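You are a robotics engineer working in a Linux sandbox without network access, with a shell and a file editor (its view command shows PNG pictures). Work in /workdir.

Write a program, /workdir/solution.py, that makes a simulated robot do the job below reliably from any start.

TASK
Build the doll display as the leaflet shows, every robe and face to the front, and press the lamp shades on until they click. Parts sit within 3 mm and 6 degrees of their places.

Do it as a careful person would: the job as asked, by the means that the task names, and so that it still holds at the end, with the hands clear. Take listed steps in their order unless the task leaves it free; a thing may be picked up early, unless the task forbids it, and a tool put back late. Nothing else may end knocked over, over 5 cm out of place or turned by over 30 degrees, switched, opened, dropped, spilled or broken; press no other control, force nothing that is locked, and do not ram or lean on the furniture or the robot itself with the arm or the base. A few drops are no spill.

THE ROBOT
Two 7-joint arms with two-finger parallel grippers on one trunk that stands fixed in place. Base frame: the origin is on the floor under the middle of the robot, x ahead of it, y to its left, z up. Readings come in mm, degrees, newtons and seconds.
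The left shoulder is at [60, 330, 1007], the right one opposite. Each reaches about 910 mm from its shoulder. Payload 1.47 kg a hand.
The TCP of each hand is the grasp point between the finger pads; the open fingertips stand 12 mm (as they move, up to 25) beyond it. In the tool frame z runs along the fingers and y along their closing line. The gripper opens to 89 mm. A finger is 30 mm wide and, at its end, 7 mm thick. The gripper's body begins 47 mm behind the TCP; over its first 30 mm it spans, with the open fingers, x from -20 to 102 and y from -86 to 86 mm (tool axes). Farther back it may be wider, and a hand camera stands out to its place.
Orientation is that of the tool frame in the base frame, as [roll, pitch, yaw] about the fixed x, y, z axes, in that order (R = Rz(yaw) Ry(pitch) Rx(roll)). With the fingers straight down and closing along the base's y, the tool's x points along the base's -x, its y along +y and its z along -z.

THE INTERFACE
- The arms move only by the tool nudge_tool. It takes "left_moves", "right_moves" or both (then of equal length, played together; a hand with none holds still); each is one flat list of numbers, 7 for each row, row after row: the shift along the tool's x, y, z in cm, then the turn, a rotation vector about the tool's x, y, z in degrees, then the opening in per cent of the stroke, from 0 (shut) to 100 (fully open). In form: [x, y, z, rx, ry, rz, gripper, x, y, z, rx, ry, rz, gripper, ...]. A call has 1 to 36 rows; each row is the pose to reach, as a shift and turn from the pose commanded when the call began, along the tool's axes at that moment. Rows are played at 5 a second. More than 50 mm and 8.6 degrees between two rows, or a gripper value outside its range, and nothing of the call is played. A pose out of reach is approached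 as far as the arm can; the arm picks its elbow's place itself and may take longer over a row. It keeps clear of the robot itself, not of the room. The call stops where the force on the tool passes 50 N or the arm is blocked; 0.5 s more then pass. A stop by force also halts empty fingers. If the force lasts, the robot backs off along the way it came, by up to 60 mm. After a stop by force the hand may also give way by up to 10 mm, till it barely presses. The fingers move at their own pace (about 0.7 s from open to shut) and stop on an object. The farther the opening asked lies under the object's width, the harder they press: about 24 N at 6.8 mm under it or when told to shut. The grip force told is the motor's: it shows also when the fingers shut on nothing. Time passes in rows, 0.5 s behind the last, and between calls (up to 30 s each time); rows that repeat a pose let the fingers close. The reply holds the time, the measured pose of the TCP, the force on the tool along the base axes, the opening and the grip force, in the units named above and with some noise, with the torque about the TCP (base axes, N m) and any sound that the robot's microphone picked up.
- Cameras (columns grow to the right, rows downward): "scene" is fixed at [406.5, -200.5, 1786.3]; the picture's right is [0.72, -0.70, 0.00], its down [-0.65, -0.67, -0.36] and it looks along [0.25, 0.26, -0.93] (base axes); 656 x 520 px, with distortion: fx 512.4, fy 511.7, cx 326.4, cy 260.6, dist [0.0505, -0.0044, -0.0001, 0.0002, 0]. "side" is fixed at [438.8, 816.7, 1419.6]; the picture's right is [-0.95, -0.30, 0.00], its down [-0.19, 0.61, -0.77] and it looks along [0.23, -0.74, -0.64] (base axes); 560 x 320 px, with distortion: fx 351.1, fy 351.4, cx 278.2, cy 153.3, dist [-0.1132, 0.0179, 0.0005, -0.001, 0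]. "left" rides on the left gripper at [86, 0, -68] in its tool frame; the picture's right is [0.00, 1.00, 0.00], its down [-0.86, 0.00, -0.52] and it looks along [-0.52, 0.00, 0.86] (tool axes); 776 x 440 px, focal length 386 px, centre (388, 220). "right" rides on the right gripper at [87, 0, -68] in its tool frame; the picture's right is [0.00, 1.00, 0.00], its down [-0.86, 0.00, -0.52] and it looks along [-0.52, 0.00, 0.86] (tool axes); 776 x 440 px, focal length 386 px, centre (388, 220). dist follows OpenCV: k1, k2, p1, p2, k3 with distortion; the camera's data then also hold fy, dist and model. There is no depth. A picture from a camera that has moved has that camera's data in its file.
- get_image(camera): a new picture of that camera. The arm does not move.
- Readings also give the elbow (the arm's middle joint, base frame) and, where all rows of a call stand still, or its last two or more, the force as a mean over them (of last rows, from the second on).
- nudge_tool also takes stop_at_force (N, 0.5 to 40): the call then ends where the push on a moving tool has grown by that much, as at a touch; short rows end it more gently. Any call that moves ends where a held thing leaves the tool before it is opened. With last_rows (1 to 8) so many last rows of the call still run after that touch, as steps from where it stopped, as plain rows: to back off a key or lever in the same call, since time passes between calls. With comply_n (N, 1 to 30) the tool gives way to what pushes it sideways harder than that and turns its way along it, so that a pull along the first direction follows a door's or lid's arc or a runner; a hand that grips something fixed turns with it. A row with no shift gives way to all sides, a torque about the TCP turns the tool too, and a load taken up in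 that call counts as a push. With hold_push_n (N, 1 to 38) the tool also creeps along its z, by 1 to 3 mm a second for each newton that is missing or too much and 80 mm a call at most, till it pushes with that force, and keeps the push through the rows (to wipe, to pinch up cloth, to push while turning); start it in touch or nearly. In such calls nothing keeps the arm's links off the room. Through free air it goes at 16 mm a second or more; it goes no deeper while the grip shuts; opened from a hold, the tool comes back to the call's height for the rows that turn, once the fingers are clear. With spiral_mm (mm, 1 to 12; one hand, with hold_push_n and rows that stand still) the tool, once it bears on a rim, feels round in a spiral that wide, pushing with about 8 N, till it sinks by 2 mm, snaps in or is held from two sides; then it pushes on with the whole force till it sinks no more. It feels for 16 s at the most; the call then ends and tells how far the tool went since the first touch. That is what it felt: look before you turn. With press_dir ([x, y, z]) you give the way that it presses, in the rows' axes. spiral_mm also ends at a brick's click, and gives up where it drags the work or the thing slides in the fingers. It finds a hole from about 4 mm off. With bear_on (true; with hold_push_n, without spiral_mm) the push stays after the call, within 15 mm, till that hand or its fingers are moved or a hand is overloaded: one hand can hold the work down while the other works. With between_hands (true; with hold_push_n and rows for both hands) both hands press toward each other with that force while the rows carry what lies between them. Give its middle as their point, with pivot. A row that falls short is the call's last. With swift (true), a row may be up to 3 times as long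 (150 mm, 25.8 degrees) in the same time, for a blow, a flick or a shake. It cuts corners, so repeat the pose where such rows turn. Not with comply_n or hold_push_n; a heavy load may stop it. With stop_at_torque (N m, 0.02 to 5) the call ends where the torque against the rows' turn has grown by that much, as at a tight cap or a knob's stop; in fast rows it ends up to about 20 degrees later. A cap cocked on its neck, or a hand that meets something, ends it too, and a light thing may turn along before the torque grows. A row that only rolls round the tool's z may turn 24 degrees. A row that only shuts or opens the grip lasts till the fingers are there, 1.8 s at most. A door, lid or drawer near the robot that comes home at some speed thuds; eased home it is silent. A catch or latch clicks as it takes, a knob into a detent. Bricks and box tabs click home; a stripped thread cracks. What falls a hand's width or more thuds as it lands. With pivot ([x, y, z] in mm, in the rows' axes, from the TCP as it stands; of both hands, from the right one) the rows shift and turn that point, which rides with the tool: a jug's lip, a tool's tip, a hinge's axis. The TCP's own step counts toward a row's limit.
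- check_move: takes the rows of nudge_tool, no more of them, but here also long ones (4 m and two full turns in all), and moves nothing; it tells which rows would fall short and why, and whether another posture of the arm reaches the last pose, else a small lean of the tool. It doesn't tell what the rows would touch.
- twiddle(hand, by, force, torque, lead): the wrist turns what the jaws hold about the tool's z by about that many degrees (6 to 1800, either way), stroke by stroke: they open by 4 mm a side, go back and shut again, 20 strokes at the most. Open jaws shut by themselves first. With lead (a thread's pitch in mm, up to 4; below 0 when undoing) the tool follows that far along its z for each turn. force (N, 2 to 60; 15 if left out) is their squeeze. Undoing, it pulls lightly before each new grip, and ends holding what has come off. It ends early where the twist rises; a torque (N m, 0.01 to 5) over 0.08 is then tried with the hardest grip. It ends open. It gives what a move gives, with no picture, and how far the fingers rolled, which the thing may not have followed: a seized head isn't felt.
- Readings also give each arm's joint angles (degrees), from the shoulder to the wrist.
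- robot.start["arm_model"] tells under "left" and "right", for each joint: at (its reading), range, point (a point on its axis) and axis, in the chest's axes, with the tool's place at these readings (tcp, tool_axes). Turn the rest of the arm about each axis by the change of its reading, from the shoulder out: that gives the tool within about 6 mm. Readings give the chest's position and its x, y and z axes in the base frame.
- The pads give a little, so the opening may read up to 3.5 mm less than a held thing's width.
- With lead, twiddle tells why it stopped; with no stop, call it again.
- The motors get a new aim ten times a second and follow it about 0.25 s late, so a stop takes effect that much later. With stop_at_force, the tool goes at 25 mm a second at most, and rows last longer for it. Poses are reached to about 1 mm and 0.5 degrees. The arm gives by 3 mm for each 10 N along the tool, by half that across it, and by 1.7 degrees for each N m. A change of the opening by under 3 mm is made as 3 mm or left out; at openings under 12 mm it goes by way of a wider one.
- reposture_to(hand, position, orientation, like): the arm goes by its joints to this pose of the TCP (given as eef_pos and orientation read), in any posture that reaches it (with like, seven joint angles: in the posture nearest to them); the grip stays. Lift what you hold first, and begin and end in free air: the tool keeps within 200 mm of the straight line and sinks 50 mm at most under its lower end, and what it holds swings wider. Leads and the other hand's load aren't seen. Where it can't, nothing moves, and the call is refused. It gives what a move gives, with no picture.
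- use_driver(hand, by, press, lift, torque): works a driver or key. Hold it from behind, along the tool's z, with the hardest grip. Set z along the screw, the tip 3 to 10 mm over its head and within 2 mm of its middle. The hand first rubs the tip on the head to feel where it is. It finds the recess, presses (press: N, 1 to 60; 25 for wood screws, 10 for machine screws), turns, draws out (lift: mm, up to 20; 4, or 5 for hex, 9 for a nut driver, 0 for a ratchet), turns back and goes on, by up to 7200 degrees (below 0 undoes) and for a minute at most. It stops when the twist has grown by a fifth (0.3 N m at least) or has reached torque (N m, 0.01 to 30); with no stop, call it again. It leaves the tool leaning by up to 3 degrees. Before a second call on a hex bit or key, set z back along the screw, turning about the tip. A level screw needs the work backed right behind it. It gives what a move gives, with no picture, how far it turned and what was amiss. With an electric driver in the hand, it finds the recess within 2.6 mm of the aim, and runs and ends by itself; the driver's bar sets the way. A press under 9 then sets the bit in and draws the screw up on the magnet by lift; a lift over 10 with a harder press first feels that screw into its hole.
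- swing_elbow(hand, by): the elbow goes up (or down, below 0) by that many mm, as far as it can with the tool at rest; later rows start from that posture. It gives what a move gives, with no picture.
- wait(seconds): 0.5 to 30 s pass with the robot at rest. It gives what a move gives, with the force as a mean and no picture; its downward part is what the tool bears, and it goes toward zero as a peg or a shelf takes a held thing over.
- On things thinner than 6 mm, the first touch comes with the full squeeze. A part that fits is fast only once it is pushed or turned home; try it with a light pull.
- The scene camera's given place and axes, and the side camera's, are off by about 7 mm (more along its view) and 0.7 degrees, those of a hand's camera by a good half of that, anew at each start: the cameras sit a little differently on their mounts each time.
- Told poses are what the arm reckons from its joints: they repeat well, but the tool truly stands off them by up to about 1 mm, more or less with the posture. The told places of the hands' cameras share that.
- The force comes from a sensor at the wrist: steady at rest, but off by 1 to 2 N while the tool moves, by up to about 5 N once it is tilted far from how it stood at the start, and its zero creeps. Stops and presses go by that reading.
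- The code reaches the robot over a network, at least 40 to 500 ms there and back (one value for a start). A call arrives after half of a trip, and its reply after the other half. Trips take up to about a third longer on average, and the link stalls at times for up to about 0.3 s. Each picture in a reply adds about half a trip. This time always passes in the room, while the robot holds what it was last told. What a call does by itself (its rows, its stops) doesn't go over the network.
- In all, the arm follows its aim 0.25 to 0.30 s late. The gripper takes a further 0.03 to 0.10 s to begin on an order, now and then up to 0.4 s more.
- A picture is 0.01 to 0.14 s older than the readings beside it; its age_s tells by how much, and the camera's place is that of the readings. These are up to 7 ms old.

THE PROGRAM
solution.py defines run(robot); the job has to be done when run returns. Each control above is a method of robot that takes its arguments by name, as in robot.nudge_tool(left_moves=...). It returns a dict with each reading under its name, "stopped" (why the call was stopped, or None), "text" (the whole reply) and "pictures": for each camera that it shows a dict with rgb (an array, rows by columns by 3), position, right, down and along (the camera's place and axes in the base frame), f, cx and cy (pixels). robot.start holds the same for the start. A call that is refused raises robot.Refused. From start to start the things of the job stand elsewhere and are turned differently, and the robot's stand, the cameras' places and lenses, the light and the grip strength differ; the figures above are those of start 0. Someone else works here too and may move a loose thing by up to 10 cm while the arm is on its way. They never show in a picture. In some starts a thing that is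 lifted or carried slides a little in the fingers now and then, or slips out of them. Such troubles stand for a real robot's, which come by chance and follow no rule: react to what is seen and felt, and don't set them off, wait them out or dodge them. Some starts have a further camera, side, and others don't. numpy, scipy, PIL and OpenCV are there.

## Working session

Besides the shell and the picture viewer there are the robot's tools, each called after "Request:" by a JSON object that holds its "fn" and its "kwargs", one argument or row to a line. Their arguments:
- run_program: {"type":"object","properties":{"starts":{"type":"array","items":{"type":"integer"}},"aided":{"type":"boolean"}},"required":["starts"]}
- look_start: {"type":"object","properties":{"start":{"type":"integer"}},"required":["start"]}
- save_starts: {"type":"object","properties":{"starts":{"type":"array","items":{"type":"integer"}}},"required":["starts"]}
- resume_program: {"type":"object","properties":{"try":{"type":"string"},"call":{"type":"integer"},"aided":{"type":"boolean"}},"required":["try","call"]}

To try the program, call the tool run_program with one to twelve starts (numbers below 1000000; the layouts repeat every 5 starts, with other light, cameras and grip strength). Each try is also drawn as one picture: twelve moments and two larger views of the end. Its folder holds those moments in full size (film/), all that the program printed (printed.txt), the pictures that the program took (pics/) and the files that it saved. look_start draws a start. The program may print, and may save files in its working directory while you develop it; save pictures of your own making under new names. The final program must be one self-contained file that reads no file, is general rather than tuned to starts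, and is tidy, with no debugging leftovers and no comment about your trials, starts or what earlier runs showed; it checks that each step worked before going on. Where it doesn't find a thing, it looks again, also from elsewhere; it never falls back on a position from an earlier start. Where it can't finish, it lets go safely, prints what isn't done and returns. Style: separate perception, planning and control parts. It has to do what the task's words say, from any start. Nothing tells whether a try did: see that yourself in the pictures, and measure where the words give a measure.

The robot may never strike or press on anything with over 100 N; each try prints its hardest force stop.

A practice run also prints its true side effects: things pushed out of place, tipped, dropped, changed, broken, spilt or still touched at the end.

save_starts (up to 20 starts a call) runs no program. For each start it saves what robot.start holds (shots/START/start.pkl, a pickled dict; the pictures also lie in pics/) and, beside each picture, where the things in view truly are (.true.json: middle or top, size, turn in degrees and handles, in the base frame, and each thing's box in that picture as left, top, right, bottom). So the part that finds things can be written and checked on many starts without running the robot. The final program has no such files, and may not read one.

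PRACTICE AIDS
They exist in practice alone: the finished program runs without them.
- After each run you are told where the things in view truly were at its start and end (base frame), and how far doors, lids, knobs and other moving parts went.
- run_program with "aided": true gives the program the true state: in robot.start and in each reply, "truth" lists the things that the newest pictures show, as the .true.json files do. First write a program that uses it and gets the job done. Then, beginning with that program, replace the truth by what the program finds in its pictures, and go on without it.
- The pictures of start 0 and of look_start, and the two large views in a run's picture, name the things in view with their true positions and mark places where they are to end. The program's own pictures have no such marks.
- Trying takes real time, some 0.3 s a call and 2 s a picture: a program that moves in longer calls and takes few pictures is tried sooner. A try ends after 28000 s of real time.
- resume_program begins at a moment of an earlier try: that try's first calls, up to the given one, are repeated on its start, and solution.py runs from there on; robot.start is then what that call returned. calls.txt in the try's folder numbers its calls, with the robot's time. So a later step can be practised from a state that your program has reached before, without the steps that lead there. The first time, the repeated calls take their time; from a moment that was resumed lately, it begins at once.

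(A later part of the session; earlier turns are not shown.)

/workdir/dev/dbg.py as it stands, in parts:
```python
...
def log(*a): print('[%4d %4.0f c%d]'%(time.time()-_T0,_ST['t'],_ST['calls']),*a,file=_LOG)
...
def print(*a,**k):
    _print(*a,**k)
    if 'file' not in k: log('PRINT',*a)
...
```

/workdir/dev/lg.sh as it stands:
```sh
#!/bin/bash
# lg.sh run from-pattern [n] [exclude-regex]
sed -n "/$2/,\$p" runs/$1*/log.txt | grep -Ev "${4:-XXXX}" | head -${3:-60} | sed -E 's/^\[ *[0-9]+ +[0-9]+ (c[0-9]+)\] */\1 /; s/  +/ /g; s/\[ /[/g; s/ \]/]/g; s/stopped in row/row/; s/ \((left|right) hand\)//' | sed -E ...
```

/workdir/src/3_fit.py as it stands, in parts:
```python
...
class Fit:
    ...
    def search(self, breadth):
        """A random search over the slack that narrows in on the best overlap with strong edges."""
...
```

```bash
cd /workdir && W=190 dev/lg.sh 032_start38 "== green tree 1" 42 | cut -c1-200; ls runs/032_start38 | grep -v "^v\|state" | head -20
```

```text
c504 ===== green tree 1
c504 plan green tree left (-21,40) (-20,40) dais [684.9 183.6 752.] -2.4 grip [-4.8 1.6 56.6] [180. -40. -18.]
c511 look 121 l [710.8 485.6 843.4] (-21,40) w50.8 ag104
c511 fit green tree [121] OK 0.68/149 d [-1.4 -0.7 0.7] [-0. 0. -0.] at [713.4 483.6 740.7] [-0. 0. -139.1] 
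c511 plan green tree left (14,40) (-29,40) dais [684.9 183.6 752.] 177.6 grip [4.5 -2.3 56.6] [180. -40. 153.]
c514 look 122 l [708.6 482.8 843.9] (14,40) w50.8 ag59
c514 fit green tree [122] OK 0.86/180 d [-0.4 0.2 0.] [-0. -0. 1.7] at [713. 483.8 740.] [-0. -0. -1.4] 
c514 plan green tree left (-19,40) (-20,40) dais [684.9 183.6 752.] -2.4 grip [-4.8 1.6 56.6] [180. -40. -18.]
c517 look 123 l [708.7 484.8 844.2] (-19,40) w50.8 ag100
c517 fit green tree [123] OK 0.88/189 d [0.2 -0.4 0.7] [-0. -0. 0.1] at [713.2 483.4 740.7] [-0. -0. -1.4] 
c520 look 124 l [708.4 484.9 796.5] (-19,40) w50.8 ag94
c520 fit green tree [124] OK 0.90/282 d [-0.3 0.3 0.3] [0. 0. 0.] at [712.9 483.7 740.3] [0. 0. -1.4] 
c522 fingers 0 w36.8 [707.7 485.1 796.4] F [0.1 0.1 0.4]
c523 lifted [0.3 0. 0.1]
c524 look 125 l [707.9 485.1 812.5] (-19,40) w36.8 ag96
c524 fit green tree held [125] OK 0.88/261 d [1. -0.8 2.8] [-0.1 -0.5 0.2] at [714.1 482.9 758.9] [-0.1 -0.5 -1.2] 
c527 look 126 l [640.6 200. 825.8] (-21,40) w36.8 ag56
c527 fit green tree held [126] OK 0.88/264 d [0.3 -0. 0.1] [-0. -0.2 0.1] at [646.6 197.9 772.3] [0.1 -0.4 -2.4] 
c527 fit dais [126] OK 1.00/221 d [1.2 -0.2 0.2] [0. 0. 0.] at [727. 59.6 740.2] [0. 0. -2.4] TRUE d[-1. -0.6] foot 740 yaw -2 tilt 0
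c531 look 127 l [679.9 185.3 819.4] (-20,40) w36.8 ag62
c531 fit green tree held [127] OK 0.86/260 d [0. 0.2 0.1] [0.1 -0. -0.] at [685.5 183.2 765.9] [0.1 0. -2.4] 
c531 fit dais [126, 127] OK 0.99/375 d [0.1 -0.1 0.2] [0. 0. 0.] at [727. 59.6 740.2] [0. 0. -2.3] TRUE d[-1. -0.6] foot 740 yaw -2 tilt 0
c531 insert green tree goal [680.4 185.5 805.5]
c533 nudge l 22 {'saf': 6} [680.5 185.3 809.7] F [0.3 -0.1 0.8] w36.8 row 12: FORCE
c534 inserted, tool-goal [-0.5 -0.1 12.] F [0.1 0.2 0.3]
c537 look 128 l [642. 199.7 825.2] (-20,40) w36.8 ag56
c537 fit green tree held [128] OK 0.90/274 d [0.3 -0. 0.1] [-0. -0.4 0.1] at [647.9 197.6 771.8] [0. -0.4 -2.3] 
c537 fit dais [128] OK 0.99/220 d [0.2 0.1 0.2] [0. 0. 0.] at [727.2 59.6 740.2] [0. 0. -2.3] TRUE d[-1.2 -0.6] foot 740 yaw -2 tilt 0
c541 look 129 l [680.7 185.3 819.5] (-20,39) w36.8 ag62
c541 fit green tree held [129] OK 0.88/267 d [0.2 0. 0.2] [0. -0.3 -0.] at [686.4 183.1 766.3] [-0.1 -0.3 -2.3] 
c541 fit dais [128, 129] OK 0.97/369 d [-0.1 -0.1 0.2] [0. 0. -0.] at [727.1 59.5 740.2] [0. 0. -2.3] TRUE d[-1.1 -0.5] foot 740 yaw -2 tilt 0
c541 insert green tree goal [680.5 185.3 805.3]
c543 nudge l 21 {'saf': 6} [680.9 185. 809.6] F [0.2 0.2 0.9] w36.8 row 11: FORCE
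c544 inserted, tool-goal [0.5 0.3 12.3] F [0. 0.2 -0.1]
c547 look 130 l [642.8 198.9 825.1] (-20,39) w36.8 ag56
c547 fit green tree held [130] OK 0.87/265 d [0.1 0. -0.] [0.1 -0. 0.] at [648.3 196.8 771.8] [-0. 0.1 -2.2] 
c547 fit dais [130] OK 0.99/219 d [0.1 0.1 0.2] [0. 0. 0.1] at [727.2 59.6 740.2] [0. 0. -2.2] TRUE d[-1.2 -0.6] foot 740 yaw -2 tilt 0
c551 look 131 l [679.9 185.9 818.7] (-20,39) w36.8 ag62
c551 fit green tree held [131] OK 0.86/262 d [-0. 0.1 0.1] [0.1 0. -0.] at [685.2 183.9 765.5] [0.1 0.3 -2.3] 
c551 fit dais [130, 131] OK 0.99/376 d [-0.2 -0.1 0.2] [0. 0. -0.] at [727. 59.5 740.2] [0. 0. -2.3] TRUE d[-1. -0.5] foot 740 yaw -2 tilt 0
c551 insert green tree goal [681.5 185.4 805.2]
c553 nudge l 22 {'saf': 6} [681.5 185. 809.9] F [0. 0.4 1.6] w36.8 row 12: FORCE
calls.txt
film
film.png
fits.pkl
log.txt
mount_left.pkl
mount_right.pkl
pics
printed.txt
solution.py
```

```bash
cd /workdir && cat > dev/ins.py <<'E'
import sys,re,glob
pat=sys.argv[1]
for d in sorted(sum([glob.glob('runs/%s*'%r) for r in sys.argv[2:]],[])):
    L=open(d+'/log.txt').read().split('\n'); cur=None; out=[]; lifted=False
    for l in L:
        m=re.search(r'===== (.*) (\d+)$',l)
        if m: cur=m.group(1); n=0
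        if not cur or pat not in cur: continue
        if 'lifted' in l: lifted=True
        m=re.search(r'held \[\d+\] \w+ (\S+) d \[(.*?)\]',l)
        if m and lifted: out.append('| %s dz=%s'%(cur[:7],m.group(2).split()[2])); lifted=False
        m=re.search(r'insert .* goal \[(.*?)\]',l)
        if m: gz=float(m.group(1).split()[2])
        m=re.search(r"'stop_at_force': 6\} \[(.*?)\]",l)
        if m and n<2: out.append('%.1f'%(float(m.group(1).split()[2])-gz)); n+=1
    print(d[5:],' '.join(out))
E
python3 dev/ins.py tree 03 029; python3 dev/ins.py body 032;  python3 dev/ins.py head 032; python3 dev/ins.py stem 032
```

```text
029_start30 
029_start31 
029_start32 
029_start33 
029_start34 
030_start31 
031_start31 
032_start35 | green t dz=0.4 2.6 | pink tr dz=0.3 3.1
032_start36 
032_start37 | green t dz=1.1 2.3 | pink tr dz=-0.1 2.9
032_start38 | green t dz=2.8 4.2 4.3 | green t dz=3. 4.0 4.0 | green t dz=2.8 4.0 4.0 | pink tr dz=3.6 5.1 4.9 2.7
032_start39 | green t dz=-0. 1.4 | pink tr dz=1.8 3.0
032_start40 
032_start41 | green t dz=-0. 6.9 2.8 | pink tr dz=2.1 2.7
032_start42 | green t dz=0.3 2.0 | pink tr dz=0.3 1.7
032_start35 | blue bo dz=0.1 0.1 | purple  dz=0.4 0.6 | pink bo dz=-0. 0.1 | yellow  dz=-0.1 0.1 | green b dz=-0.2 -0.5
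032_start36 
032_start37 | blue bo dz=0.3 0.4 | purple  dz=0.1 0.3 | pink bo dz=0.3 0.9 | yellow  dz=0.4 0.3 | green b dz=0.3 0.3
032_start38 | blue bo dz=0.6 0.6 | purple  dz=0.3 0.8 | pink bo dz=0.3 0.3 | yellow  dz=0. 0.7 | green b dz=0.1 0.3
032_start39 | blue bo dz=1.6 1.7 | purple  dz=0.2 1.7 | pink bo dz=2.1 | pink bo dz=-0.4 -0.4 | yellow  dz=0.3 1.2 | green b dz=0.5 0.8
032_start40 | blue bo dz=0.3 0.5 | purple  dz=-0. 0.2 | pink bo dz=0.5 0.9 | yellow  dz=0.1 11.1
032_start41 | blue bo dz=-0.6 -0.1 | purple  dz=0.1 -0.1 | pink bo dz=0.3 0.8 | yellow  dz=0.5 0.0 | green b dz=-0.4 -0.6
032_start42 | blue bo dz=0.1 -0.2 | purple  dz=-0.1 -0.2 | pink bo dz=-0. 0.2 | yellow  dz=-0.2 -0.1 | green b dz=0. -0.2
032_start35 | hatted  dz=0.1 0.0 | crowned dz=-0.5 -1.2 | left ba dz=-0.1 0.6 | middle  dz=-0.2 1.1 | right b dz=-0.2 0.5 | middle  dz=0.4 0.0
032_start36 
032_start37 | hatted  dz=0.8 1.0 | crowned dz=-0.6 -0.9 | left ba dz=0.6 1.4 | middle  dz=0.1 0.2 | right b dz=0.2 0.4
032_start38 | hatted  dz=0.2 0.4 | crowned dz=-0.5 -0.9 | left ba dz=0.4 0.2 | middle  dz=0.3 0.5 | right b dz=-0.4 0.5
032_start39 | hatted  dz=0.4 1.8 | crowned dz=-0.1 -0.2 | left ba dz=0.4 0.8 | middle  dz=0.1 0.4 | right b dz=0.1 1.7
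032_start40 | hatted  dz=0.2 0.0 | crowned dz=-0.5 -0.8 | hatted  dz=0.2 0.1 | crowned dz=-0.6 -1.2
032_start41 | hatted  dz=-0. 0.4 | crowned dz=-0.3 -0.8 | left ba dz=-0.8 0.0 | middle  dz=-0.1 0.2 | right b dz=-0.9 -0.1 | right b dz=1.3 1.1
032_start42 | hatted  dz=0.1 0.5 | crowned dz=-0.4 -1.1 | left ba dz=-0.5 0.2 | middle  dz=-0.5 0.1 | right b dz=-0.1 0.2
032_start35 | right s dz=0.1 0.9 | left st dz=1.7 1.0
032_start36 
032_start37 | right s dz=0.1 0.8 | left st dz=1.6 0.9
032_start38 | right s dz=2.2 0.9 | left st dz=0.4 1.8 3.0
032_start39 | right s dz=0.3 0.1 | left st dz=0.1 0.2
032_start40 | right s dz=0.3 0.3 | left st dz=0.8 0.2
032_start41 | right s dz=0.4 0.7 | left st dz=0.4 0.8
032_start42 | right s dz=0.3 0.3 | left st dz=0.5 0.2
```

```bash
cd /workdir && for r in 35 37 38 39 41 42; do echo $r; grep -B1 "PLACED .* tree" runs/032_start$r/log.txt | grep fit | cut -c18-140;  sed -n '/== inspect/,$p' runs/032_start$r/log.txt | grep "tree" | head -6 | cut -c18-160; done
```

```text
35
  fit green tree  [138] OK 0.86/173 d [-0.2  0.1  0. ] [-0.  -0.2  0. ] at [675.1 188.2 754.6] [ 0.1 -0.3 -2.3] 
  fit pink tree  [144] OK 0.88/176 d [-0.3  0.   0. ] [-0.  -0.4  0.1] at [664.7 -55.4 755.2] [ 0.3 -0.5 -2.2] 
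  fit green tree  [145, 146, 148, 147] OK 0.74/307 d [ 0.2 -0.5  1.8] [-0.   0.   0.1] at [674.7 188.1 753.8] [-0.   0.  -2.2] 
  fit pink tree  [147, 146, 148, 145] OK 0.76/256 d [-0.5 -0.3  1.6] [ 0. -0. -0.] at [664.1 -56.  753.6] [ 0.  -0.  -2.2] 
  fit green tree  [155, 156, 158, 157] OK 0.76/316 d [-0.2 -0.6  1.8] [0.  0.  0.1] at [674.5 188.3 753.8] [ 0.   0.  -2.1] 
  fit pink tree  [157, 156, 158, 155] OK 0.73/249 d [-0.2 -0.4  1.3] [ 0. -0.  0.] at [664.3 -56.  753.3] [ 0.  -0.  -2.2] 
37
  fit green tree  [142] OK 0.83/178 d [-0.2  0.2  0. ] [-0.2 -0.2  0. ] at [692.  187.2 754.4] [-0.2 -0.7 -1.5] 
  fit pink tree  [148] OK 0.89/182 d [-0.  -0.1  0.8] [-0.  -0.1 -0. ] at [686.6 -55.7 755.8] [ 0.4 -0.4 -1.4] 
  fit pink tree  [150] OK 0.81/170 d [-0.2 -0.3  0. ] [ 0.3 -0.   0. ] at [686.  -55.9 752. ] [ 0.3 -0.  -1.4] 
  fit green tree  [151, 152, 154, 153] OK 0.74/328 d [-1.  -0.8  1.8] [0.  0.  0.1] at [690.9 187.3 753.8] [ 0.   0.  -1.4] 
  fit pink tree  [153, 152, 154, 151] OK 0.75/255 d [0.3 0.7 2.2] [ 0.  0. -0.] at [685.7 -55.9 754.2] [ 0.   0.  -1.5] 
  fit green tree  [156, 157, 159, 158] OK 0.70/313 d [-1.  -0.9  2.1] [-0.   0.   0.1] at [690.6 187.4 754.1] [-0.   0.  -1.3] 
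  fit pink tree  [158, 157, 159, 156] OK 0.76/251 d [0.3 0.8 2.1] [0. 0. 0.] at [685.8 -55.7 754.1] [ 0.   0.  -1.4] 
  fit green tree  [161, 162, 164, 163] OK 0.75/337 d [-0.9 -0.5  1.4] [0.  0.  0.1] at [691.  187.7 753.4] [ 0.   0.  -1.2] 
  fit pink tree  [163, 162, 164, 161] OK 0.75/248 d [0.2 0.5 2.2] [ 0.  0. -0.] at [685.9 -55.8 754.2] [ 0.   0.  -1.4] 
38
  fit green tree  [159] OK 0.87/182 d [-0.  -0.1 -0. ] [ 0.1 -0.2 -0.1] at [590.4 150.6 742.7] [ 0.2 -0.2 -2.5] 
  fit green tree  [200] OK 0.87/187 d [-0.  -0.2 -0. ] [ 0.2 -0.1  0.2] at [591.1 179.5 743. ] [ 0.2 -0.3 -2. ] 
   fit green tree  [230] OK 0.90/191 d [ 0.1 -0.3  0. ] [ 0.2 -0.   0. ] at [686.3 183.3 755.9] [ 0.   0.  -2.2] 
   fit green tree  [232] OK 0.80/172 d [ 0.  -0.2  0. ] [ 0.1  0.1 -0. ] at [686. 183. 752.] [ 0.1  0.1 -2.3] 
   fit pink tree  [269] OK 0.89/186 d [ 0.1 -0.3  0. ] [ 0.5 -0.1  0. ] at [675.1 -61.9 754.8] [ 0.6 -0.1 -2.7] 
   fit green tree  [270, 271, 273, 272] OK 0.79/344 d [0.9 0.5 1.4] [0. 0. 0.] at [687.  183.1 753.4] [ 0.   0.  -2.3] 
   fit pink tree  [272, 271, 273, 270] OK 0.70/238 d [ 0.2 -2.7  1.4] [ 0.  -0.   2.8] at [676.8 -63.4 753.4] [ 0.  -0.  -1.9] 
   fit green tree  [275, 276, 278, 277] OK 0.79/349 d [0.7 0.6 1.6] [ 0.  -0.   0.1] at [686.9 183.3 753.6] [ 0.  -0.  -2.2] 
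   fit pink tree  [277, 276, 278, 275] OK 0.70/240 d [ 0.1 -2.9  1. ] [ 0.  -0.   0.1] at [676.6 -63.4 753. ] [ 0.  -0.  -3.7] 
39
  fit green tree  [159] OK 0.91/171 d [-0.   0.3  0. ] [ 0.  -0.4  0. ] at [676.4 180.3 753.4] [ -0.1  -0.5 -84.9] 
  fit pink tree  [165] OK 0.94/174 d [-0.4  0.2  0. ] [-0.4  0.2 -0.1] at [698.  -62.7 755.1] [-0.9  0.1 95. ] 
  fit green tree  [166, 167, 169, 168] FAIL 0.54/243 d [0.1 0.2 0.1] [-0.  -0.  -0.1] at [676.1 181.1 752.1] [-0.  -0.   6.9] 
  find green tree True [676.3 181.1 752. ] [0.  0.  5.7]
  fit pink tree  [168, 167, 169, 166] FAIL 0.62/269 d [-0.4 -1.7  1.6] [ 0.   0.  -3.1] at [697.2 -63.7 753.6] [0.  0.  7.9] 
  find pink tree True [696.8 -62.8 752. ] [0.  0.  4.6]
41
  fit green tree  [207] OK 0.87/186 d [-0.1  0.5  0. ] [ 0.2 -0.5  0.1] at [678.3 167.5 754.8] [  0.3  -0.6 -87.5] 
  fit pink tree  [213] OK 0.88/184 d [-0.  -0.1  0. ] [ 0.2 -0.1 -0. ] at [688.2 -76.1 754.8] [ 0.3 -0.3  2.1] 
  fit green tree  [214, 215, 217, 216] FAIL 0.52/227 d [-0.7 -0.4  0.8] [ 0.  -0.  -4.6] at [677.5 167.6 752.8] [ 0.  -0.  -0.2] 
  find green tree True [678.1 168.1 752. ] [0.  0.  2.1]
  fit pink tree  [216, 215, 217, 214] OK 0.78/264 d [-0.4 -0.6  1.5] [ 0.  -0.  -0.1] at [687.8 -76.2 753.5] [ 0.  -0.   2.1] 
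   fit green tree  [224, 225, 227, 226] FAIL 0.47/208 d [-0.1  0.1  0.1] [-0.  -0.  -0.1] at [677.9 167.8 752.1] [-0.  -0.   4.1] 
   find green tree True [678.2 167.9 752. ] [0.  0.  1.7]
   fit pink tree  [226, 225, 227, 224] OK 0.78/266 d [-0.5 -0.2  1.9] [-0. -0. -0.] at [687.8 -76.1 753.9] [-0.  -0.   2.1] 
42
  fit green tree  [132] OK 0.92/188 d [-0.4  0.2  0. ] [-0.3 -0.4  0. ] at [691.9 189.2 754. ] [-0.2 -0.5 -0.9] 
  fit pink tree  [138] OK 0.94/190 d [ 0.1 -0.7  1.4] [ 0.1 -0.2 -0.1] at [687.2 -54.8 755.2] [ 0.3 -0.2 -1.1] 
  fit green tree  [139, 140, 142, 141] OK 0.84/371 d [-0.6  0.3  1.6] [0.  0.  0.1] at [691.4 189.5 753.6] [ 0.   0.  -0.8] 
  fit pink tree  [141, 140, 142, 139] OK 0.81/263 d [ 0.7 -1.2  1. ] [ 0. -0. -0.] at [687.5 -55.6 753. ] [ 0.  -0.  -1.2] 
  fit green tree  [147, 148, 150, 149] OK 0.85/378 d [-0.7  0.2  1.9] [0.  0.  0.1] at [691.3 189.4 753.9] [ 0.   0.  -0.7] 
  fit pink tree  [149, 148, 150, 147] OK 0.81/265 d [ 0.7 -0.7  1.4] [ 0.  0. -0.] at [687.4 -55.3 753.4] [ 0.   0.  -1.2] 
```

```bash
cd /workdir && cat > dev/slides.py <<'E'
import sys,re,glob,numpy as np
for d in sorted(sum([glob.glob('runs/%s*'%r) for r in sys.argv[1:]],[])):
    try: L=open(d+'/log.txt').read().split('\n')
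    except: continue
    lifted=False
    for l in L:
        if 'lifted' in l: lifted=True
        m=re.search(r'(c\d+)\] +fit (.*) held \[(\d+)\] (\w+) (\S+) d \[(.*?)\] \[(.*?)\] at \[(.*?)\] \[(.*?)\] ?(.*)',l)
        if not m: continue
        dd=np.array(m.group(6).split(),float); rr=np.array(m.group(7).split(),float)
        if np.abs(dd).max()>(2.5 if lifted else 1.5) or np.abs(rr[:2]).max()>2.5 or m.group(4)!='OK':
            print(d[5:],m.group(1),m.group(2),'first' if lifted else '',m.group(4),m.group(5),dd,rr,'z',m.group(8).split()[2],m.group(10))
        lifted=False
E
python3 dev/slides.py 029 030 031 032 | cut -c1-190
```

```text
029_start30 c71 step  OK 0.94/112 [ 0. -0. -5.] [0.1 0.  0. ] z 772.4 TRUE d[-0.6 -0.8] foot 769 yaw -2 tilt 1
029_start30 c421 pink body  OK 0.92/230 [-1.7  0.1  0.4] [ 0.   2.6 -4.9] z 776.6 TRUE d[-0.2  0.3] foot 774 yaw -6 tilt 3
029_start30 c544 right bare head  OK 0.97/125 [0.2 0.  1.7] [-0.   0.1 -0. ] z 806.2 TRUE d[-1.   1.2] foot 804 yaw -2 tilt 1
029_start33 c215 step  OK 0.96/108 [-1.5  0.  -4.2] [ 0.8 -0.1 -0.1] z 1044.2 TRUE d[0.3 0. ] foot 986 yaw 90 tilt 26
029_start33 c511 right leaf  OK 0.89/404 [ 0.2 -0.1 -5.1] [-0.   0.  -0.2] z 761.2 TRUE d[-0.8  0.5] foot 760 yaw -3 tilt 0
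032_start35 c217 left stem first OK 1.00/103 [-0.6 -0.2  1.7] [ 1.1 -2.9 -0. ] z 771.3 
032_start35 c353 left leaf  OK 0.90/447 [-0.6  0.3 -3.7] [ 0.2  0.2 -0.5] z 901.5 TRUE d[-0.3 -0.3] foot 902 yaw -3 tilt 0
032_start35 c550 middle bare head  OK 0.97/120 [0.4 0.2 1.6] [ 0.1 -0.2 -0.1] z 806.5 TRUE d[0.  0.3] foot 805 yaw -6 tilt 1
032_start37 c264 left stem first OK 0.96/109 [-0.6 -0.3  1.6] [ 1.6 -3.4 -0. ] z 771. 
032_start37 c626 pink tree  OK 0.83/240 [1.2 0.1 2.2] [ 0.2 -0.7 -0. ] z 773.3 
032_start38 c190 right stem first OK 1.00/114 [-0.6 -0.6  2.2] [-2.5  4.4 -0.3] z 771.5 
032_start38 c524 green tree first OK 0.88/261 [ 1.  -0.8  2.8] [-0.1 -0.5  0.2] z 758.9 
032_start38 c627 green tree  OK 0.84/256 [-1.6  0.7 -0. ] [0.8 2.1 0.3] z 771.7 
032_start38 c726 green tree first OK 0.86/262 [ 1.3 -0.5  3. ] [-0.1 -0.5  0. ] z 759.3 
032_start38 c819 green tree  OK 0.81/267 [ 1.6 -0.7  0.3] [-0.9 -2.   0.2] z 772.1 
032_start38 c874 green tree  OK 0.83/259 [-1.6  1.  -0.7] [ 1.3  0.7 -0.6] z 1026.4 
032_start38 c983 green tree first OK 0.86/259 [ 1.1 -0.9  2.8] [-0.2 -0.5  0.1] z 757.9 
032_start38 c1050 pink tree first OK 0.84/247 [0.7 1.1 3.6] [ 0.4 -0.4  0. ] z 759.9 
032_start39 c121 purple body  OK 0.86/230 [-0.  -0.4 -2.2] [-1.3  0.1 -0.8] z 819.5 TRUE d[-0.9 -0.5] foot 817 yaw 5 tilt 1
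032_start39 c297 right leaf  OK 0.92/393 [-0.5 -0.6 -9.2] [ 0.  -0.1  0. ] z 888.1 TRUE d[-0.8  0.6] foot 886 yaw -175 tilt 0
032_start39 c652 right bare head  OK 0.84/113 [0.3 0.1 2.1] [ 0.1 -0.1 -0.1] z 806.8 TRUE d[-0.5 -0.6] foot 805 yaw 3 tilt 0
032_start40 c146 hatted head  OK 0.99/136 [-2.2 -1.6 -0.1] [ -0.7   1.  -21.3] z 852.1 TRUE d[-0.2  0.5] foot 852 yaw -25 tilt 1
032_start40 c412 yellow body  OK 0.93/213 [0.1 0.  1.5] [ 3.1 -2.1 -0.3] z 784.5 TRUE d[-1.1  0.3] foot 782 yaw -2 tilt 3
032_start41 c223 step  OK 0.85/100 [ 0.2 -2.6 -1.6] [ 3.  0. -0.] z 782. 
032_start41 c449 step  OK 0.97/114 [-0.   0.2 -2.9] [0.2 0.  0. ] z 774.9 TRUE d[0.1 1.4] foot 773 yaw -178 tilt 0
```

```bash
cd /workdir && sed -n '589,660p' runs/032_start38/log.txt | sed -E 's/^\[ *[0-9]+ +[0-9]+ (c[0-9]+)\] */\1 /; s/  +/ /g; s/\[ /[/g; s/ \]/]/g' | cut -c1-170
```

```text
c644 PRINT green tree: it didn't go in
c645 fingers 35 w35.7 [450.4 -400.3 1080.3] F [0.2 0. -0.6]
c646 nudge r 2 {'stop_at_force': 8} [450.4 -400.3 1080.3] F [0.2 -0.1 -0.6] w35.7 
c649 SWING WITH LOAD
c653 look 150 r [551.8 -396.5 1040.9] (0,31) w88.9 ag99
c657 look 151 r [652.6 -357.8 1022.9] (-10,45) w88.9 ag35
c660 look 152 r [481.7 -301.2 998.] (10,52) w88.9 ag62
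c664 look 153 r [521.6 -156.5 1041.7] (15,31) w88.9 ag100
c667 look 154 r [693.1 -90.4 997.9] (65,35) w88.9 ag89
c672 look 155 r [591.6 -83.5 981.3] (-5,55) w88.9 ag73
c672 fit dais [154, 155, 153, 152] OK 0.88/485 d [-1.1 -0.5 -0.] [-0. -0. -0.] at [725.9 58.9 740.] [-0. -0. -2.3] TRUE d[0.1 0.1] foot 740 yaw -2 tilt 0
c672 fit rack [155] OK 1.00/49 d [-1. -0.1 -0.3] [0. 0. -0.] at [743.1 310. 739.7] [0. 0. -12.7] 
c672 fit head block [154, 155, 151, 153] OK 0.96/874 d [0. -0.3 -0.1] [-0. 0. 0.] at [725.1 -209.7 739.9] [-0. 0. 0.2] 
c672 find stem block False
c672 fit step [154, 155, 153, 152] OK 0.87/195 d [0.1 -0.1 0.] [-0. -0. -0.] at [751.9 57.7 760.] [-0. -0. -2.3] TRUE d[0.1 -0.7] foot 760 yaw -2 tilt 0
c672 fit blue body [154, 155] OK 0.91/154 d [0.2 -0.4 1.6] [-0. 0. 0.] at [753.8 99.3 801.6] [-0. 0. -3.6] TRUE d[0.2 -0.3] foot 800 yaw -2 tilt 0
c672 fit purple body [154, 155, 152] OK 0.95/229 d [0.1 -0.3 1.1] [-0. 0. -0.1] at [750.5 15.1 801.1] [-0. 0. -2.6] TRUE d[-0.5 -0.1] foot 800 yaw -1 tilt 0
c672 fit hatted head [155] OK 0.84/80 d [0.2 -0.1 0.] [0. 0. -0.] at [754.2 98.9 831.] [0. 0. -2.8] TRUE d[-0.2 0.1] foot 831 yaw -3 tilt 0
c672 fit crowned head [154, 155] OK 0.95/146 d [-0.6 0.3 0.6] [0. 0. -0.] at [750.2 15.3 831.6] [0. 0. -2.5] TRUE d[0.8 -0.3] foot 831 yaw -2 tilt 0
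c672 fit right stem [154, 155, 152] OK 0.96/43 d [0.2 -0.1 0.] [0. 0. -0.] at [747.6 -52.8 787.] [0. 0. -2.4] 
c672 fit left stem [155] OK 0.97/32 d [0.2 -0.2 -0.] [0. 0. -0.] at [756.8 166.9 787.] [0. 0. -2.6] TRUE d[0.2 0.1] foot 787 yaw 24 tilt 0
c672 find left shade False
c672 fit right shade [154, 155] OK 0.99/195 d [-0.1 0.4 -0.] [-0. -0. 0.] at [747.7 -52.5 850.] [-0. -0. -2.2] 
c672 fit right leaf [154, 155, 151, 152] OK 0.97/551 d [-0.3 0.4 0.4] [-0. 1.2 0.1] at [790.2 -33.8 746.4] [0.1 2.1 -2.3] TRUE d[-0.1 0.] foot 746 yaw -2 tilt 3
c672 fit left leaf [154, 155, 152] OK 0.99/149 d [0.1 -0.2 -0.] [0. 0.4 -0.1] at [797.6 145.9 746.] [0.1 -0.1 -2.5] TRUE d[-0.5 0.2] foot 746 yaw -2 tilt 0
c672 fit middle leaf [154, 155, 152] OK 0.92/347 d [-1.5 -1.2 0.4] [-0.2 1. -0.3] at [792.5 54.8 746.4] [-0.2 0.3 -2.7] TRUE d[1.2 0.9] foot 746 yaw -2 tilt 0
c672 fit pink body [154, 155, 153, 152] OK 0.93/171 d [1.1 0.8 1.4] [0. 0. 6.3] at [682.1 120.2 761.4] [0. 0. -5.] TRUE d[-0.1 0.8] foot 760 yaw -2 tilt 0
c672 fit yellow body [154, 155, 153, 152] OK 0.92/188 d [0.1 0.3 0.1] [-0. 0. -0.3] at [679.8 60.6 760.1] [-0. 0. -2.2] TRUE d[0.2 -0.6] foot 760 yaw -1 tilt 0
c672 fit green body [154, 155, 153, 152] OK 0.93/210 d [0.1 0.4 0.] [-0. 0. -1.8] at [677.5 1.1 760.] [-0. 0. -3.9] TRUE d[-0.5 -0.1] foot 760 yaw -1 tilt 0
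c672 fit left bare head [154, 155] OK 0.86/108 d [-0.1 0. 0.] [-0. -0. 0.] at [682.3 121. 784.] [-0. -0. -2.9] TRUE d[0.7 -0.] foot 784 yaw -2 tilt 0
c672 fit middle bare head [154, 155, 153, 152] OK 0.87/197 d [-0.1 -0.2 0.] [0. -0. 0.] at [679.8 60.8 784.] [0. -0. -2.6] TRUE d[0.2 0.2] foot 784 yaw -2 tilt 0
c672 fit right bare head [154, 155, 153, 152] OK 0.88/196 d [-0.3 0.6 0.4] [-0. 0. 2.2] at [677.1 1.5 784.4] [-0. 0. -2.] TRUE d[-0.1 0.5] foot 784 yaw -2 tilt 0
c672 find pink tree False
c672 ===== right leaf 2
c673 look 156 l [450.1 398.8 1080.1] (0,20) w36.8 ag134
c673 fit green tree held [156] OK 0.87/264 d [-0. -0.3 -0.5] [-0.2 -0.1 0.1] at [438.4 399.6 1027.8] [7. 17.6 19.1] 
c673 plan green tree left (0,20) (-21,39) None [590. 180. 740.] -2.3 grip [-5.5 1.9 53.3] [178.7 -38.8 -17.6]
c677 look 157 l [546.7 196.5 806.5] (-21,39) w36.8 ag43
c677 fit green tree held [157] OK 0.88/268 d [-0. -0.1 0.] [-0.1 0. 0.] at [552. 194.5 753.2] [0.1 0.1 -2.4] 
c677 plan green tree left (-21,39) (-21,39) None [590. 90. 740.] -2.3 grip [-5.5 1.9 53.3] [178.8 -38.8 -17.7]
c681 look 158 l [585. 92.5 807.6] (-21,39) w36.8 ag33
c681 fit green tree held [158] OK 0.85/259 d [0. -0.1 0.1] [-0.1 -0. -0.] at [590.4 90.4 754.4] [0. 0.1 -2.4] 
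c681 plan green tree left (-21,39) (-21,39) None [590. 150. 740.] -2.3 grip [-5.6 1.9 53.2] [178.9 -38.7 -17.8]
c681 insert green tree goal [584.5 152.1 793.2]
c683 nudge l 21 {'stop_at_force': 6} [585. 152.8 795.9] F [0.1 0.2 1.] w36.8 stopped in row 12 (left hand): FORCE; the commanded pose now lies on the row's line, as far a
c683 inserted, tool-goal [0.5 0.7 2.7] F [0.1 0.2 1.]
c684 fingers 51 w51.1 [584.2 152.7 796.1] F [0.1 0.3 0.4]
c686 look 159 l [584.1 152.5 846.] (-21,39) w51.1 ag23
c686 fit green tree [159] OK 0.87/182 d [-0. -0.1 -0.] [0.1 -0.2 -0.1] at [590.4 150.6 742.7] [0.2 -0.2 -2.5] 
c686 PLACED green tree seated True turn -0.1
c692 look 160 l [788.7 -33.7 952.7] (-2,45) w88.9 ag74
c692 fit right leaf [160] OK 0.93/225 d [0.4 -1.4 1.6] [0. 0.3 -0.] at [790.1 -34.6 747.6] [0.1 2.4 -2.3] TRUE d[-0.3 0.8] foot 746 yaw -2 tilt 3
c692 fit middle leaf [160] OK 0.81/142 d [-0. 0. 0.] [-0. -0.1 0.] at [793.8 55.4 746.] [-0.3 0.2 -2.7] TRUE d[-0. 0.3] foot 746 yaw -2 tilt 0
c693 fingers 0 w0.0 [788.5 -33.5 952.8] F [0.4 0.3 0.3]
c695 nudge l 32 {'stop_at_force': 4} [789.3 -34.5 930.4] F [0.4 0.1 1.2] w0.0 stopped in row 14 (left hand): FORCE; the commanded pose now lies on the row's line, as far 
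c699 fingers 88.8 w88.9 [782.4 -34.2 960.8] F [0.1 0.1 0.1]
c701 look 161 l [782.3 -34.7 935.9] (-2,45) w88.9 ag79
c701 fit right leaf [161] OK 0.96/286 d [-0. -0. 0.] [0.4 3.3 -0.2] at [790.1 -34.5 746.] [0.4 3.3 -2.5] TRUE d[-0.4 1.3] foot 746 yaw -2 tilt 3
c701 fit middle leaf [161] OK 0.87/169 d [-0.9 -0.2 0.4] [0. 0.2 0.] at [792.8 55.2 746.4] [-0.3 0.4 -2.7] TRUE d[0.6 0.4] foot 746 yaw -2 tilt 0
c701 PLACED right leaf seated True turn -0.2
c701 ===== right leaf 3
c704 look 162 l [790.3 -36.4 952.9] (-2,45) w88.9 ag71
c704 fit right leaf [162] OK 0.96/197 d [-0.6 0.2 0.4] [-0. 0.2 -0.] at [788.5 -34.5 746.4] [0.4 3.5 -2.5] TRUE d[0.8 1.3] foot 746 yaw -2 tilt 3
c704 fit middle leaf [162] OK 0.85/152 d [0. -0. 0.] [0. 0.2 0.] at [792.2 55.4 746.] [-0.3 0.6 -2.6] TRUE d[1. 0.3] foot 746 yaw -2 tilt 0
c705 fingers 0 w0.0 [790.3 -36.2 952.8] F [0. 0.3 0.3]
c707 nudge l 31 {'stop_at_force': 4} [791.7 -35.9 930.] F [0.1 0.2 1.7] w0.0 stopped in row 13 (left hand): FORCE; the commanded pose now lies on the row's line, as far a
c711 fingers 88.8 w88.9 [784.5 -35.2 961.] F [0.3 0.1 0.4]
c713 look 163 l [784.5 -35.3 935.1] (-2,45) w88.9 ag77
c713 fit right leaf [163] OK 0.92/218 d [0. -0. 0.] [0. 0.7 -0.] at [788.5 -34.5 746.] [0. 0.7 -2.6] TRUE d[-0.5 0.6] foot 746 yaw -2 tilt 0
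c713 fit middle leaf [163] OK 0.83/145 d [0. 0. 0.] [-0.1 0.2 0.8] at [792.2 55.4 746.] [-0.3 0.8 -1.9] TRUE d[0.7 0.2] foot 746 yaw -2 tilt 0
c713 PLACED right leaf seated True turn -0.2
c713 ===== green tree 2
```

```bash
cd /workdir && sed -n '778,900p' runs/032_start38/log.txt | sed -E 's/^\[ *[0-9]+ +[0-9]+ (c[0-9]+)\] */\1 /; s/  +/ /g; s/\[ /[/g; s/ \]/]/g' | grep -v " look " | cut -c1-160
```

```text
c846 PRINT green tree: it didn't go in
c847 fingers 88.8 w88.9 [450.4 -399.9 1080.5] F [0.1 -0.1 -0.8]
c848 nudge r 2 {'stop_at_force': 8} [450.4 -399.9 1080.5] F [0.2 -0.2 -0.7] w88.9 
c851 SWING WITH LOAD
c873 fit dais [196, 195, 194, 193] OK 0.81/405 d [-1.3 -0.4 -0.] [0. -0. -0.1] at [725.7 59. 740.] [0. -0. -2.4] TRUE d[0.3 0.] foot 740 yaw -2 tilt 0
c873 fit rack [195] OK 1.00/57 d [-0. 0.1 0.] [-0. 0. -0.] at [743. 310.1 740.] [-0. 0. -12.8] 
c873 fit head block [195, 196, 194, 192] OK 0.96/831 d [-0.2 0.1 -0.2] [0. 0. -0.] at [724.9 -209.5 739.8] [0. 0. 0.1] 
c873 find stem block False
c873 fit step [196, 195, 194, 193] OK 0.96/173 d [-0. -1.1 -0.1] [0. -0. -0.] at [751.6 56.8 759.9] [0. -0. -2.4] TRUE d[0.4 0.2] foot 760 yaw -2 tilt 0
c873 fit blue body [196, 195] OK 0.78/153 d [0.5 0.2 0.9] [0. 0. 6.9] at [753.9 99. 800.9] [0. 0. -4.8] TRUE d[0.1 -0.] foot 800 yaw -2 tilt 0
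c873 fit purple body [196, 195, 194] OK 0.95/195 d [0.1 0.1 0.] [-0. 0. -1.7] at [750.5 15.2 800.] [-0. 0. -4.4] TRUE d[-0.5 -0.2] foot 800 yaw -1 tilt 0
c873 fit hatted head [196, 195] OK 0.94/93 d [-0. -0.1 -0.] [0. -0. 0.] at [754. 99. 831.] [0. -0. -4.] TRUE d[-0. 0.] foot 831 yaw -3 tilt 0
c873 fit crowned head [195, 196, 194] OK 0.92/222 d [-0.2 0.1 -0.] [-0. -0. 0.4] at [750.3 15.1 831.] [-0. -0. -3.8] TRUE d[0.7 -0.1] foot 831 yaw -2 tilt 0
c873 fit right stem [195, 196, 194, 193] OK 1.00/61 d [0.1 -0.1 -0.] [0. 0. -0.] at [747.5 -52.9 787.] [0. 0. -2.5] 
c873 find left stem False
c873 find left shade False
c873 fit right shade [195, 196, 194] OK 0.93/288 d [-0.1 0.2 -0.] [-0. -0. -0.] at [747.4 -52.7 850.] [-0. -0. -2.4] 
c873 fit right leaf [195, 196, 194, 193] OK 0.94/599 d [-0.7 0.4 -0.9] [-0. -0.7 0.1] at [789.5 -34. 745.1] [-0. 0. -2.5] TRUE d[-0.5 0.] foot 746 yaw -2 tilt 0
c873 fit left leaf [196, 195] OK 0.97/38 d [0. -0.1 -0.] [0. 0.2 0.] at [797.1 145.7 746.] [0.1 0. -2.6] TRUE d[-0.2 0.4] foot 746 yaw -2 tilt 0
c873 fit middle leaf [195, 196, 194] OK 0.97/333 d [-0. -0.1 -0.] [0.5 -0.8 -0.5] at [793.3 55.7 746.] [0.1 -0. -2.4] TRUE d[0.7 0.5] foot 746 yaw -2 tilt 0
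c873 fit pink body [195, 194] OK 0.83/82 d [0.1 0.3 0.4] [-0. 0. 0.] at [682.1 120.7 760.4] [-0. 0. -5.1] TRUE d[-0.1 0.3] foot 760 yaw -2 tilt 0
c873 fit yellow body [195, 194] OK 0.95/105 d [0.1 -0. 0.] [0. 0. 0.] at [679.6 60.8 760.] [0. 0. -2.3] TRUE d[0.4 -0.8] foot 760 yaw -1 tilt 0
c873 fit green body [196, 195, 194, 193] OK 0.94/189 d [0.1 0.1 0.] [0. 0. 0.1] at [677.2 0.9 760.] [0. 0. -3.9] TRUE d[-0.2 0.1] foot 760 yaw -1 tilt 0
c873 fit left bare head [195] OK 0.82/51 d [-0.1 0.6 0.2] [-0. 0. 0.] at [682.1 121.4 784.2] [-0. 0. -2.9] TRUE d[0.9 -0.4] foot 784 yaw -2 tilt 0
c873 fit middle bare head [195, 194] OK 0.85/98 d [-0. -0.3 -0.] [0. -0. -0.] at [679.6 61.2 784.] [0. -0. -2.7] TRUE d[0.4 -0.2] foot 784 yaw -2 tilt 0
c873 fit right bare head [196, 195, 194] OK 0.85/159 d [-0. 0.2 0.] [-0. 0. -0.] at [677. 1.4 784.] [-0. 0. -2.] TRUE d[-0. 0.6] foot 784 yaw -2 tilt 0
c873 find pink tree False
c873 ===== left stem 2
c874 fit green tree held [197] OK 0.83/259 d [-1.6 1. -0.7] [1.3 0.7 -0.6] at [438.3 401.3 1026.4] [9.1 14.2 27.6] 
c874 plan green tree left (0,20) (-29,37) None [590. 180. 740.] -2.4 grip [-4.5 2.2 54.2] [178.1 -36.6 -25.6]
c878 fit green tree held [198] OK 0.84/263 d [0. 0.1 0.3] [0. -0.1 0.2] at [555.1 198.6 753.9] [0.2 -0. -2.4] 
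c878 plan green tree left (-29,36) (-29,37) None [590. 180. 740.] -2.4 grip [-4.4 2.2 53.9] [178. -36.6 -25.7]
c882 fit green tree held [199] OK 0.82/258 d [0. -0.2 0.2] [-0.1 0. 0.1] at [590.1 180.4 754.3] [0.1 -0. -2.2] 
c882 plan green tree left (-29,36) (-29,37) None [590. 180. 740.] -2.4 grip [-4.5 2.3 53.7] [178.1 -36.5 -25.9]
c882 insert green tree goal [585.6 182.4 793.7]
c884 nudge l 22 {'stop_at_force': 6} [586.6 182.1 796.7] F [0.4 -0.4 1.] w37.1 stopped in row 13 (left hand): FORCE; the commanded pose now lies on the row's li
c884 inserted, tool-goal [1. -0.3 3.] F [0.4 -0.4 1.]
c885 fingers 51 w50.8 [586.6 182.4 796.8] F [0.2 0. 0.7]
c887 fit green tree [200] OK 0.87/187 d [-0. -0.2 -0.] [0.2 -0.1 0.2] at [591.1 179.5 743.] [0.2 -0.3 -2.] 
c887 PLACED green tree seated True turn 0.4
c893 fit left stem [201] FAIL 0.00/0 d [0. 0. 0.] [0. 0. 0.] at [756.2 168.2 787.] [0. 0. -2.7] TRUE d[0.8 -1.2] foot 787 yaw 24 tilt 0
c893 fit left stem [201] FAIL 0.00/0 d [0. 0. 0.] [0. 0. 0.] at [756.2 168.2 787.] [0. 0. -2.7] TRUE d[0.8 -1.2] foot 787 yaw 24 tilt 0
c893 PRINT left stem: the left stem isn't where it was
c894 fingers 33 w32.9 [748.6 168.8 924.] F [0.4 -0.2 0.5]
c895 nudge l 2 {'stop_at_force': 8} [748.6 168.8 924.] F [0.3 -0.2 0.3] w32.9 
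c896 fingers 88.8 w88.9 [450.1 -400. 1080.2] F [0.2 -0.1 -0.8]
c897 nudge r 2 {'stop_at_force': 8} [450.1 -400. 1080.2] F [0.2 -0.1 -0.8] w88.9 
c944 fit dais [206, 212, 207, 213] OK 0.71/438 d [0.1 -0.3 0.] [-0. 0. 0.] at [725.6 59.1 740.] [-0. 0. -2.4] TRUE d[0.4 -0.1] foot 740 yaw -2 tilt 0
c944 fit rack [203, 202, 207, 204] FAIL 0.58/544 d [1.4 1.9 1.3] [0. -0. 0.1] at [744.5 312. 741.3] [0. -0. -12.7] 
c944 find rack False
c944 fit head block [213, 212, 209, 206] OK 0.78/602 d [0.2 0.3 -0.1] [-0. 0. -0.] at [725.1 -209.3 739.9] [-0. 0. 0.1] 
c944 fit stem block [204, 203, 202, 205] OK 0.99/699 d [1.3 -0.2 -1.4] [0. 0. 0.] at [552.7 313.9 738.6] [0. 0. 6.6] 
c944 fit step [206, 212, 207, 213] OK 0.81/273 d [0.1 -1.1 -0.1] [0. -0. -0.] at [751.7 56.9 759.9] [0. -0. -2.4] TRUE d[0.3 0.1] foot 760 yaw -2 tilt 0
c944 fit blue body [206, 212, 207, 213] OK 0.72/240 d [0.5 0.2 2.] [0. 0. 0.1] at [753.9 99. 802.] [0. 0. -4.8] TRUE d[0.1 -0.] foot 800 yaw -2 tilt 0
c944 fit purple body [206, 212, 207, 213] OK 0.76/250 d [-0.5 -0.2 2.5] [-0. 0. -5.9] at [749.9 14.9 802.5] [-0. 0. -2.3] TRUE d[0.1 0.1] foot 800 yaw -1 tilt 0
c944 fit hatted head [206, 212, 207, 213] FAIL 0.65/216 d [0.3 0. 0.1] [-0. 0. -5.5] at [753.8 98.9 831.1] [-0. 0. -1.4] TRUE d[0.2 0.1] foot 831 yaw -3 tilt 0
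c944 find hatted head False
c944 fit crowned head [206, 212, 207, 213] FAIL 0.69/202 d [0.4 0.6 0.1] [-0. 0. -0.] at [750.3 15.5 831.1] [-0. 0. -1.7] TRUE d[0.7 -0.5] foot 831 yaw -2 tilt 
c944 find crowned head True [750.3 15.7 831.] [0. 0. -2.4]
c944 fit right stem [212, 206, 213, 207] OK 0.80/74 d [-0.6 -0.5 1.] [0. -0. 0.] at [746.9 -52.7 788.] [0. -0. -2.5] 
c944 fit left stem [207, 203, 205, 213] FAIL 0.65/60 d [0.2 -0.3 0.] [0. 0. -0.] at [756.4 166.8 787.] [0. 0. -2.7] TRUE d[0.6 0.2] foot 787 yaw 24 tilt 0
c944 find left stem True [759. 167.4 787.] [0. 0. -2.6]
c944 fit left shade [207, 203, 205, 213] FAIL 0.62/208 d [-0.2 0.2 -1.] [-0. 0. -0.] at [758.9 167.6 849.] [-0. 0. -2.] 
c944 find left shade True [758.9 167.6 850.] [0. 0. -1.2]
c944 fit right shade [212, 206, 213, 207] OK 0.74/289 d [-1.9 -0.1 0.1] [-0. -0. -0.] at [747.6 -52.3 850.1] [-0. -0. -2.4] 
c944 fit right leaf [212, 206, 213, 207] OK 0.71/550 d [-0.1 0.5 -0.1] [-0. -0.4 0.1] at [790.4 -33.6 745.9] [-0.1 -0.4 -2.5] TRUE d[-0.8 -0.5] foot 746 yaw -2 
c944 fit left leaf [206, 212, 207, 203] FAIL 0.70/309 d [1.4 1.3 -2.9] [0.6 0.3 1.1] at [799.4 147.5 743.1] [0.6 0.4 -1.5] TRUE d[-2.9 -0.6] foot 746 yaw -2 til
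c944 find left leaf True [799.3 147.4 746.] [0.7 0.5 -1.5]
c944 fit middle leaf [206, 212, 207, 213] FAIL 0.69/462 d [-3.4 -2.1 -0.] [0. 0.5 -0.] at [792. 55.4 746.] [0.2 0.5 -2.4] TRUE d[1.3 0.9] foot 746 yaw -2 tilt 0
c944 find middle leaf True [790.9 55.1 746.] [-0. 1. -2.7]
c944 fit pink body [207, 206, 212, 205] FAIL 0.67/134 d [4.5 0.5 0.7] [-0. 0. -0.] at [684.1 120.4 760.7] [-0. 0. -5.2] TRUE d[-2.1 0.6] foot 760 yaw -2 tilt 0
c944 find pink body True [684.1 120.3 760.] [0. 0. -4.5]
c944 fit yellow body [206, 212, 207, 213] OK 0.72/181 d [-1.9 -0. 1.9] [0. 0. 0.1] at [679.6 60.3 761.9] [0. 0. -2.2] TRUE d[0.4 -0.3] foot 760 yaw -1 tilt 0
c944 fit green body [206, 212, 207, 213] FAIL 0.66/162 d [0.1 0.7 1.3] [0. 0. 0.1] at [677.2 1.1 761.3] [0. 0. -3.9] TRUE d[-0.2 -0.1] foot 760 yaw -1 tilt 0
c944 find green body True [677.2 1.6 760.] [0. 0. 4.3]
c944 fit left bare head [207, 206, 212, 205] FAIL 0.55/126 d [1.2 -0.8 -0.5] [-0. 0. 0.] at [683.5 120.7 783.5] [-0. 0. -2.2] TRUE d[-0.5 0.3] foot 784 yaw -2 t
c944 find left bare head False
c944 fit middle bare head [206, 212, 207, 213] FAIL 0.67/152 d [-0.1 -0.6 0.5] [-0. -0. 0.] at [679.7 60.9 784.5] [-0. -0. -2.6] TRUE d[0.3 0.1] foot 784 yaw -2
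c944 find middle bare head True [679.6 60.8 784.] [0. 0. -1.6]
c944 fit right bare head [206, 212, 207, 213] OK 0.70/159 d [0. 1. 0.3] [-0. -0. -5.] at [677.1 1.8 784.3] [-0. -0. 1.3] TRUE d[-0.1 0.2] foot 784 yaw -2 tilt 0
c944 fit green tree [207, 204, 205, 212] FAIL 0.58/208 d [-1.1 -1.6 1.5] [0. -0. -0.] at [589.9 177.9 741.5] [0. -0. -2.1] 
c944 find green tree True [590.2 177.8 740.] [0. 0. -2.9]
c944 fit pink tree [204, 203, 202, 205] OK 0.81/166 d [0.1 0.2 0.] [-0. -0. -0.] at [570.2 423.6 740.] [-0. -0. 19.5] 
c944 ===== hatted head 2
c948 fit hatted head [214] OK 0.89/92 d [0.3 -1.2 0.5] [0. 0.7 -6.1] at [753.8 99.5 831.5] [0. 0.7 -2.] TRUE d[-0.1 -0.4] foot 831 yaw -3 tilt 0
c948 ===== green body 2
c948 plan green body right (58,45) (52,45) dais [677.5 0.6 760.] -2.4 grip [-3.2 -4.5 28.9] [180. -45. 54.]
c954 fit green body [215] OK 0.94/104 d [-0.2 0.7 0.] [-0. -0. 7.2] at [677.2 1.4 760.] [-0. -0. -4.4] TRUE d[-0.2 -0.4] foot 760 yaw -1 tilt 0
c954 plan green body right (50,45) (52,45) dais [677.2 1.4 760.] -2.4 grip [-3.2 -4.5 28.9] [180. -45. 54.]
c957 fit green body [216] OK 0.97/113 d [-0.3 0.2 0.] [-0. -0. 0.1] at [676.9 1.6 760.] [-0. -0. -4.3] TRUE d[0.1 -0.6] foot 760 yaw -1 tilt 0
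c957 ===== left bare head 2
c963 fit left bare head [217] OK 0.87/90 d [0.9 -0.5 0.4] [0.3 -1.2 0.3] at [682.9 121. 784.4] [0.3 -1.2 -1.9] TRUE d[0.6 0.1] foot 784 yaw -2 tilt 0
c963 ===== right bare head 2
c963 plan right bare head left (-7,45) (-3,45) green body [677.8 1.1 784.] -3.4 grip [-6.5 0. 46.2] [180. -45. 0.]
c970 fit right bare head [218] OK 0.72/83 d [0.2 -0.3 1.5] [-0. -0. 4.5] at [678. 0.9 785.5] [-0. -0. -2.8] TRUE d[-1. 1.1] foot 784 yaw -2 tilt 0
```

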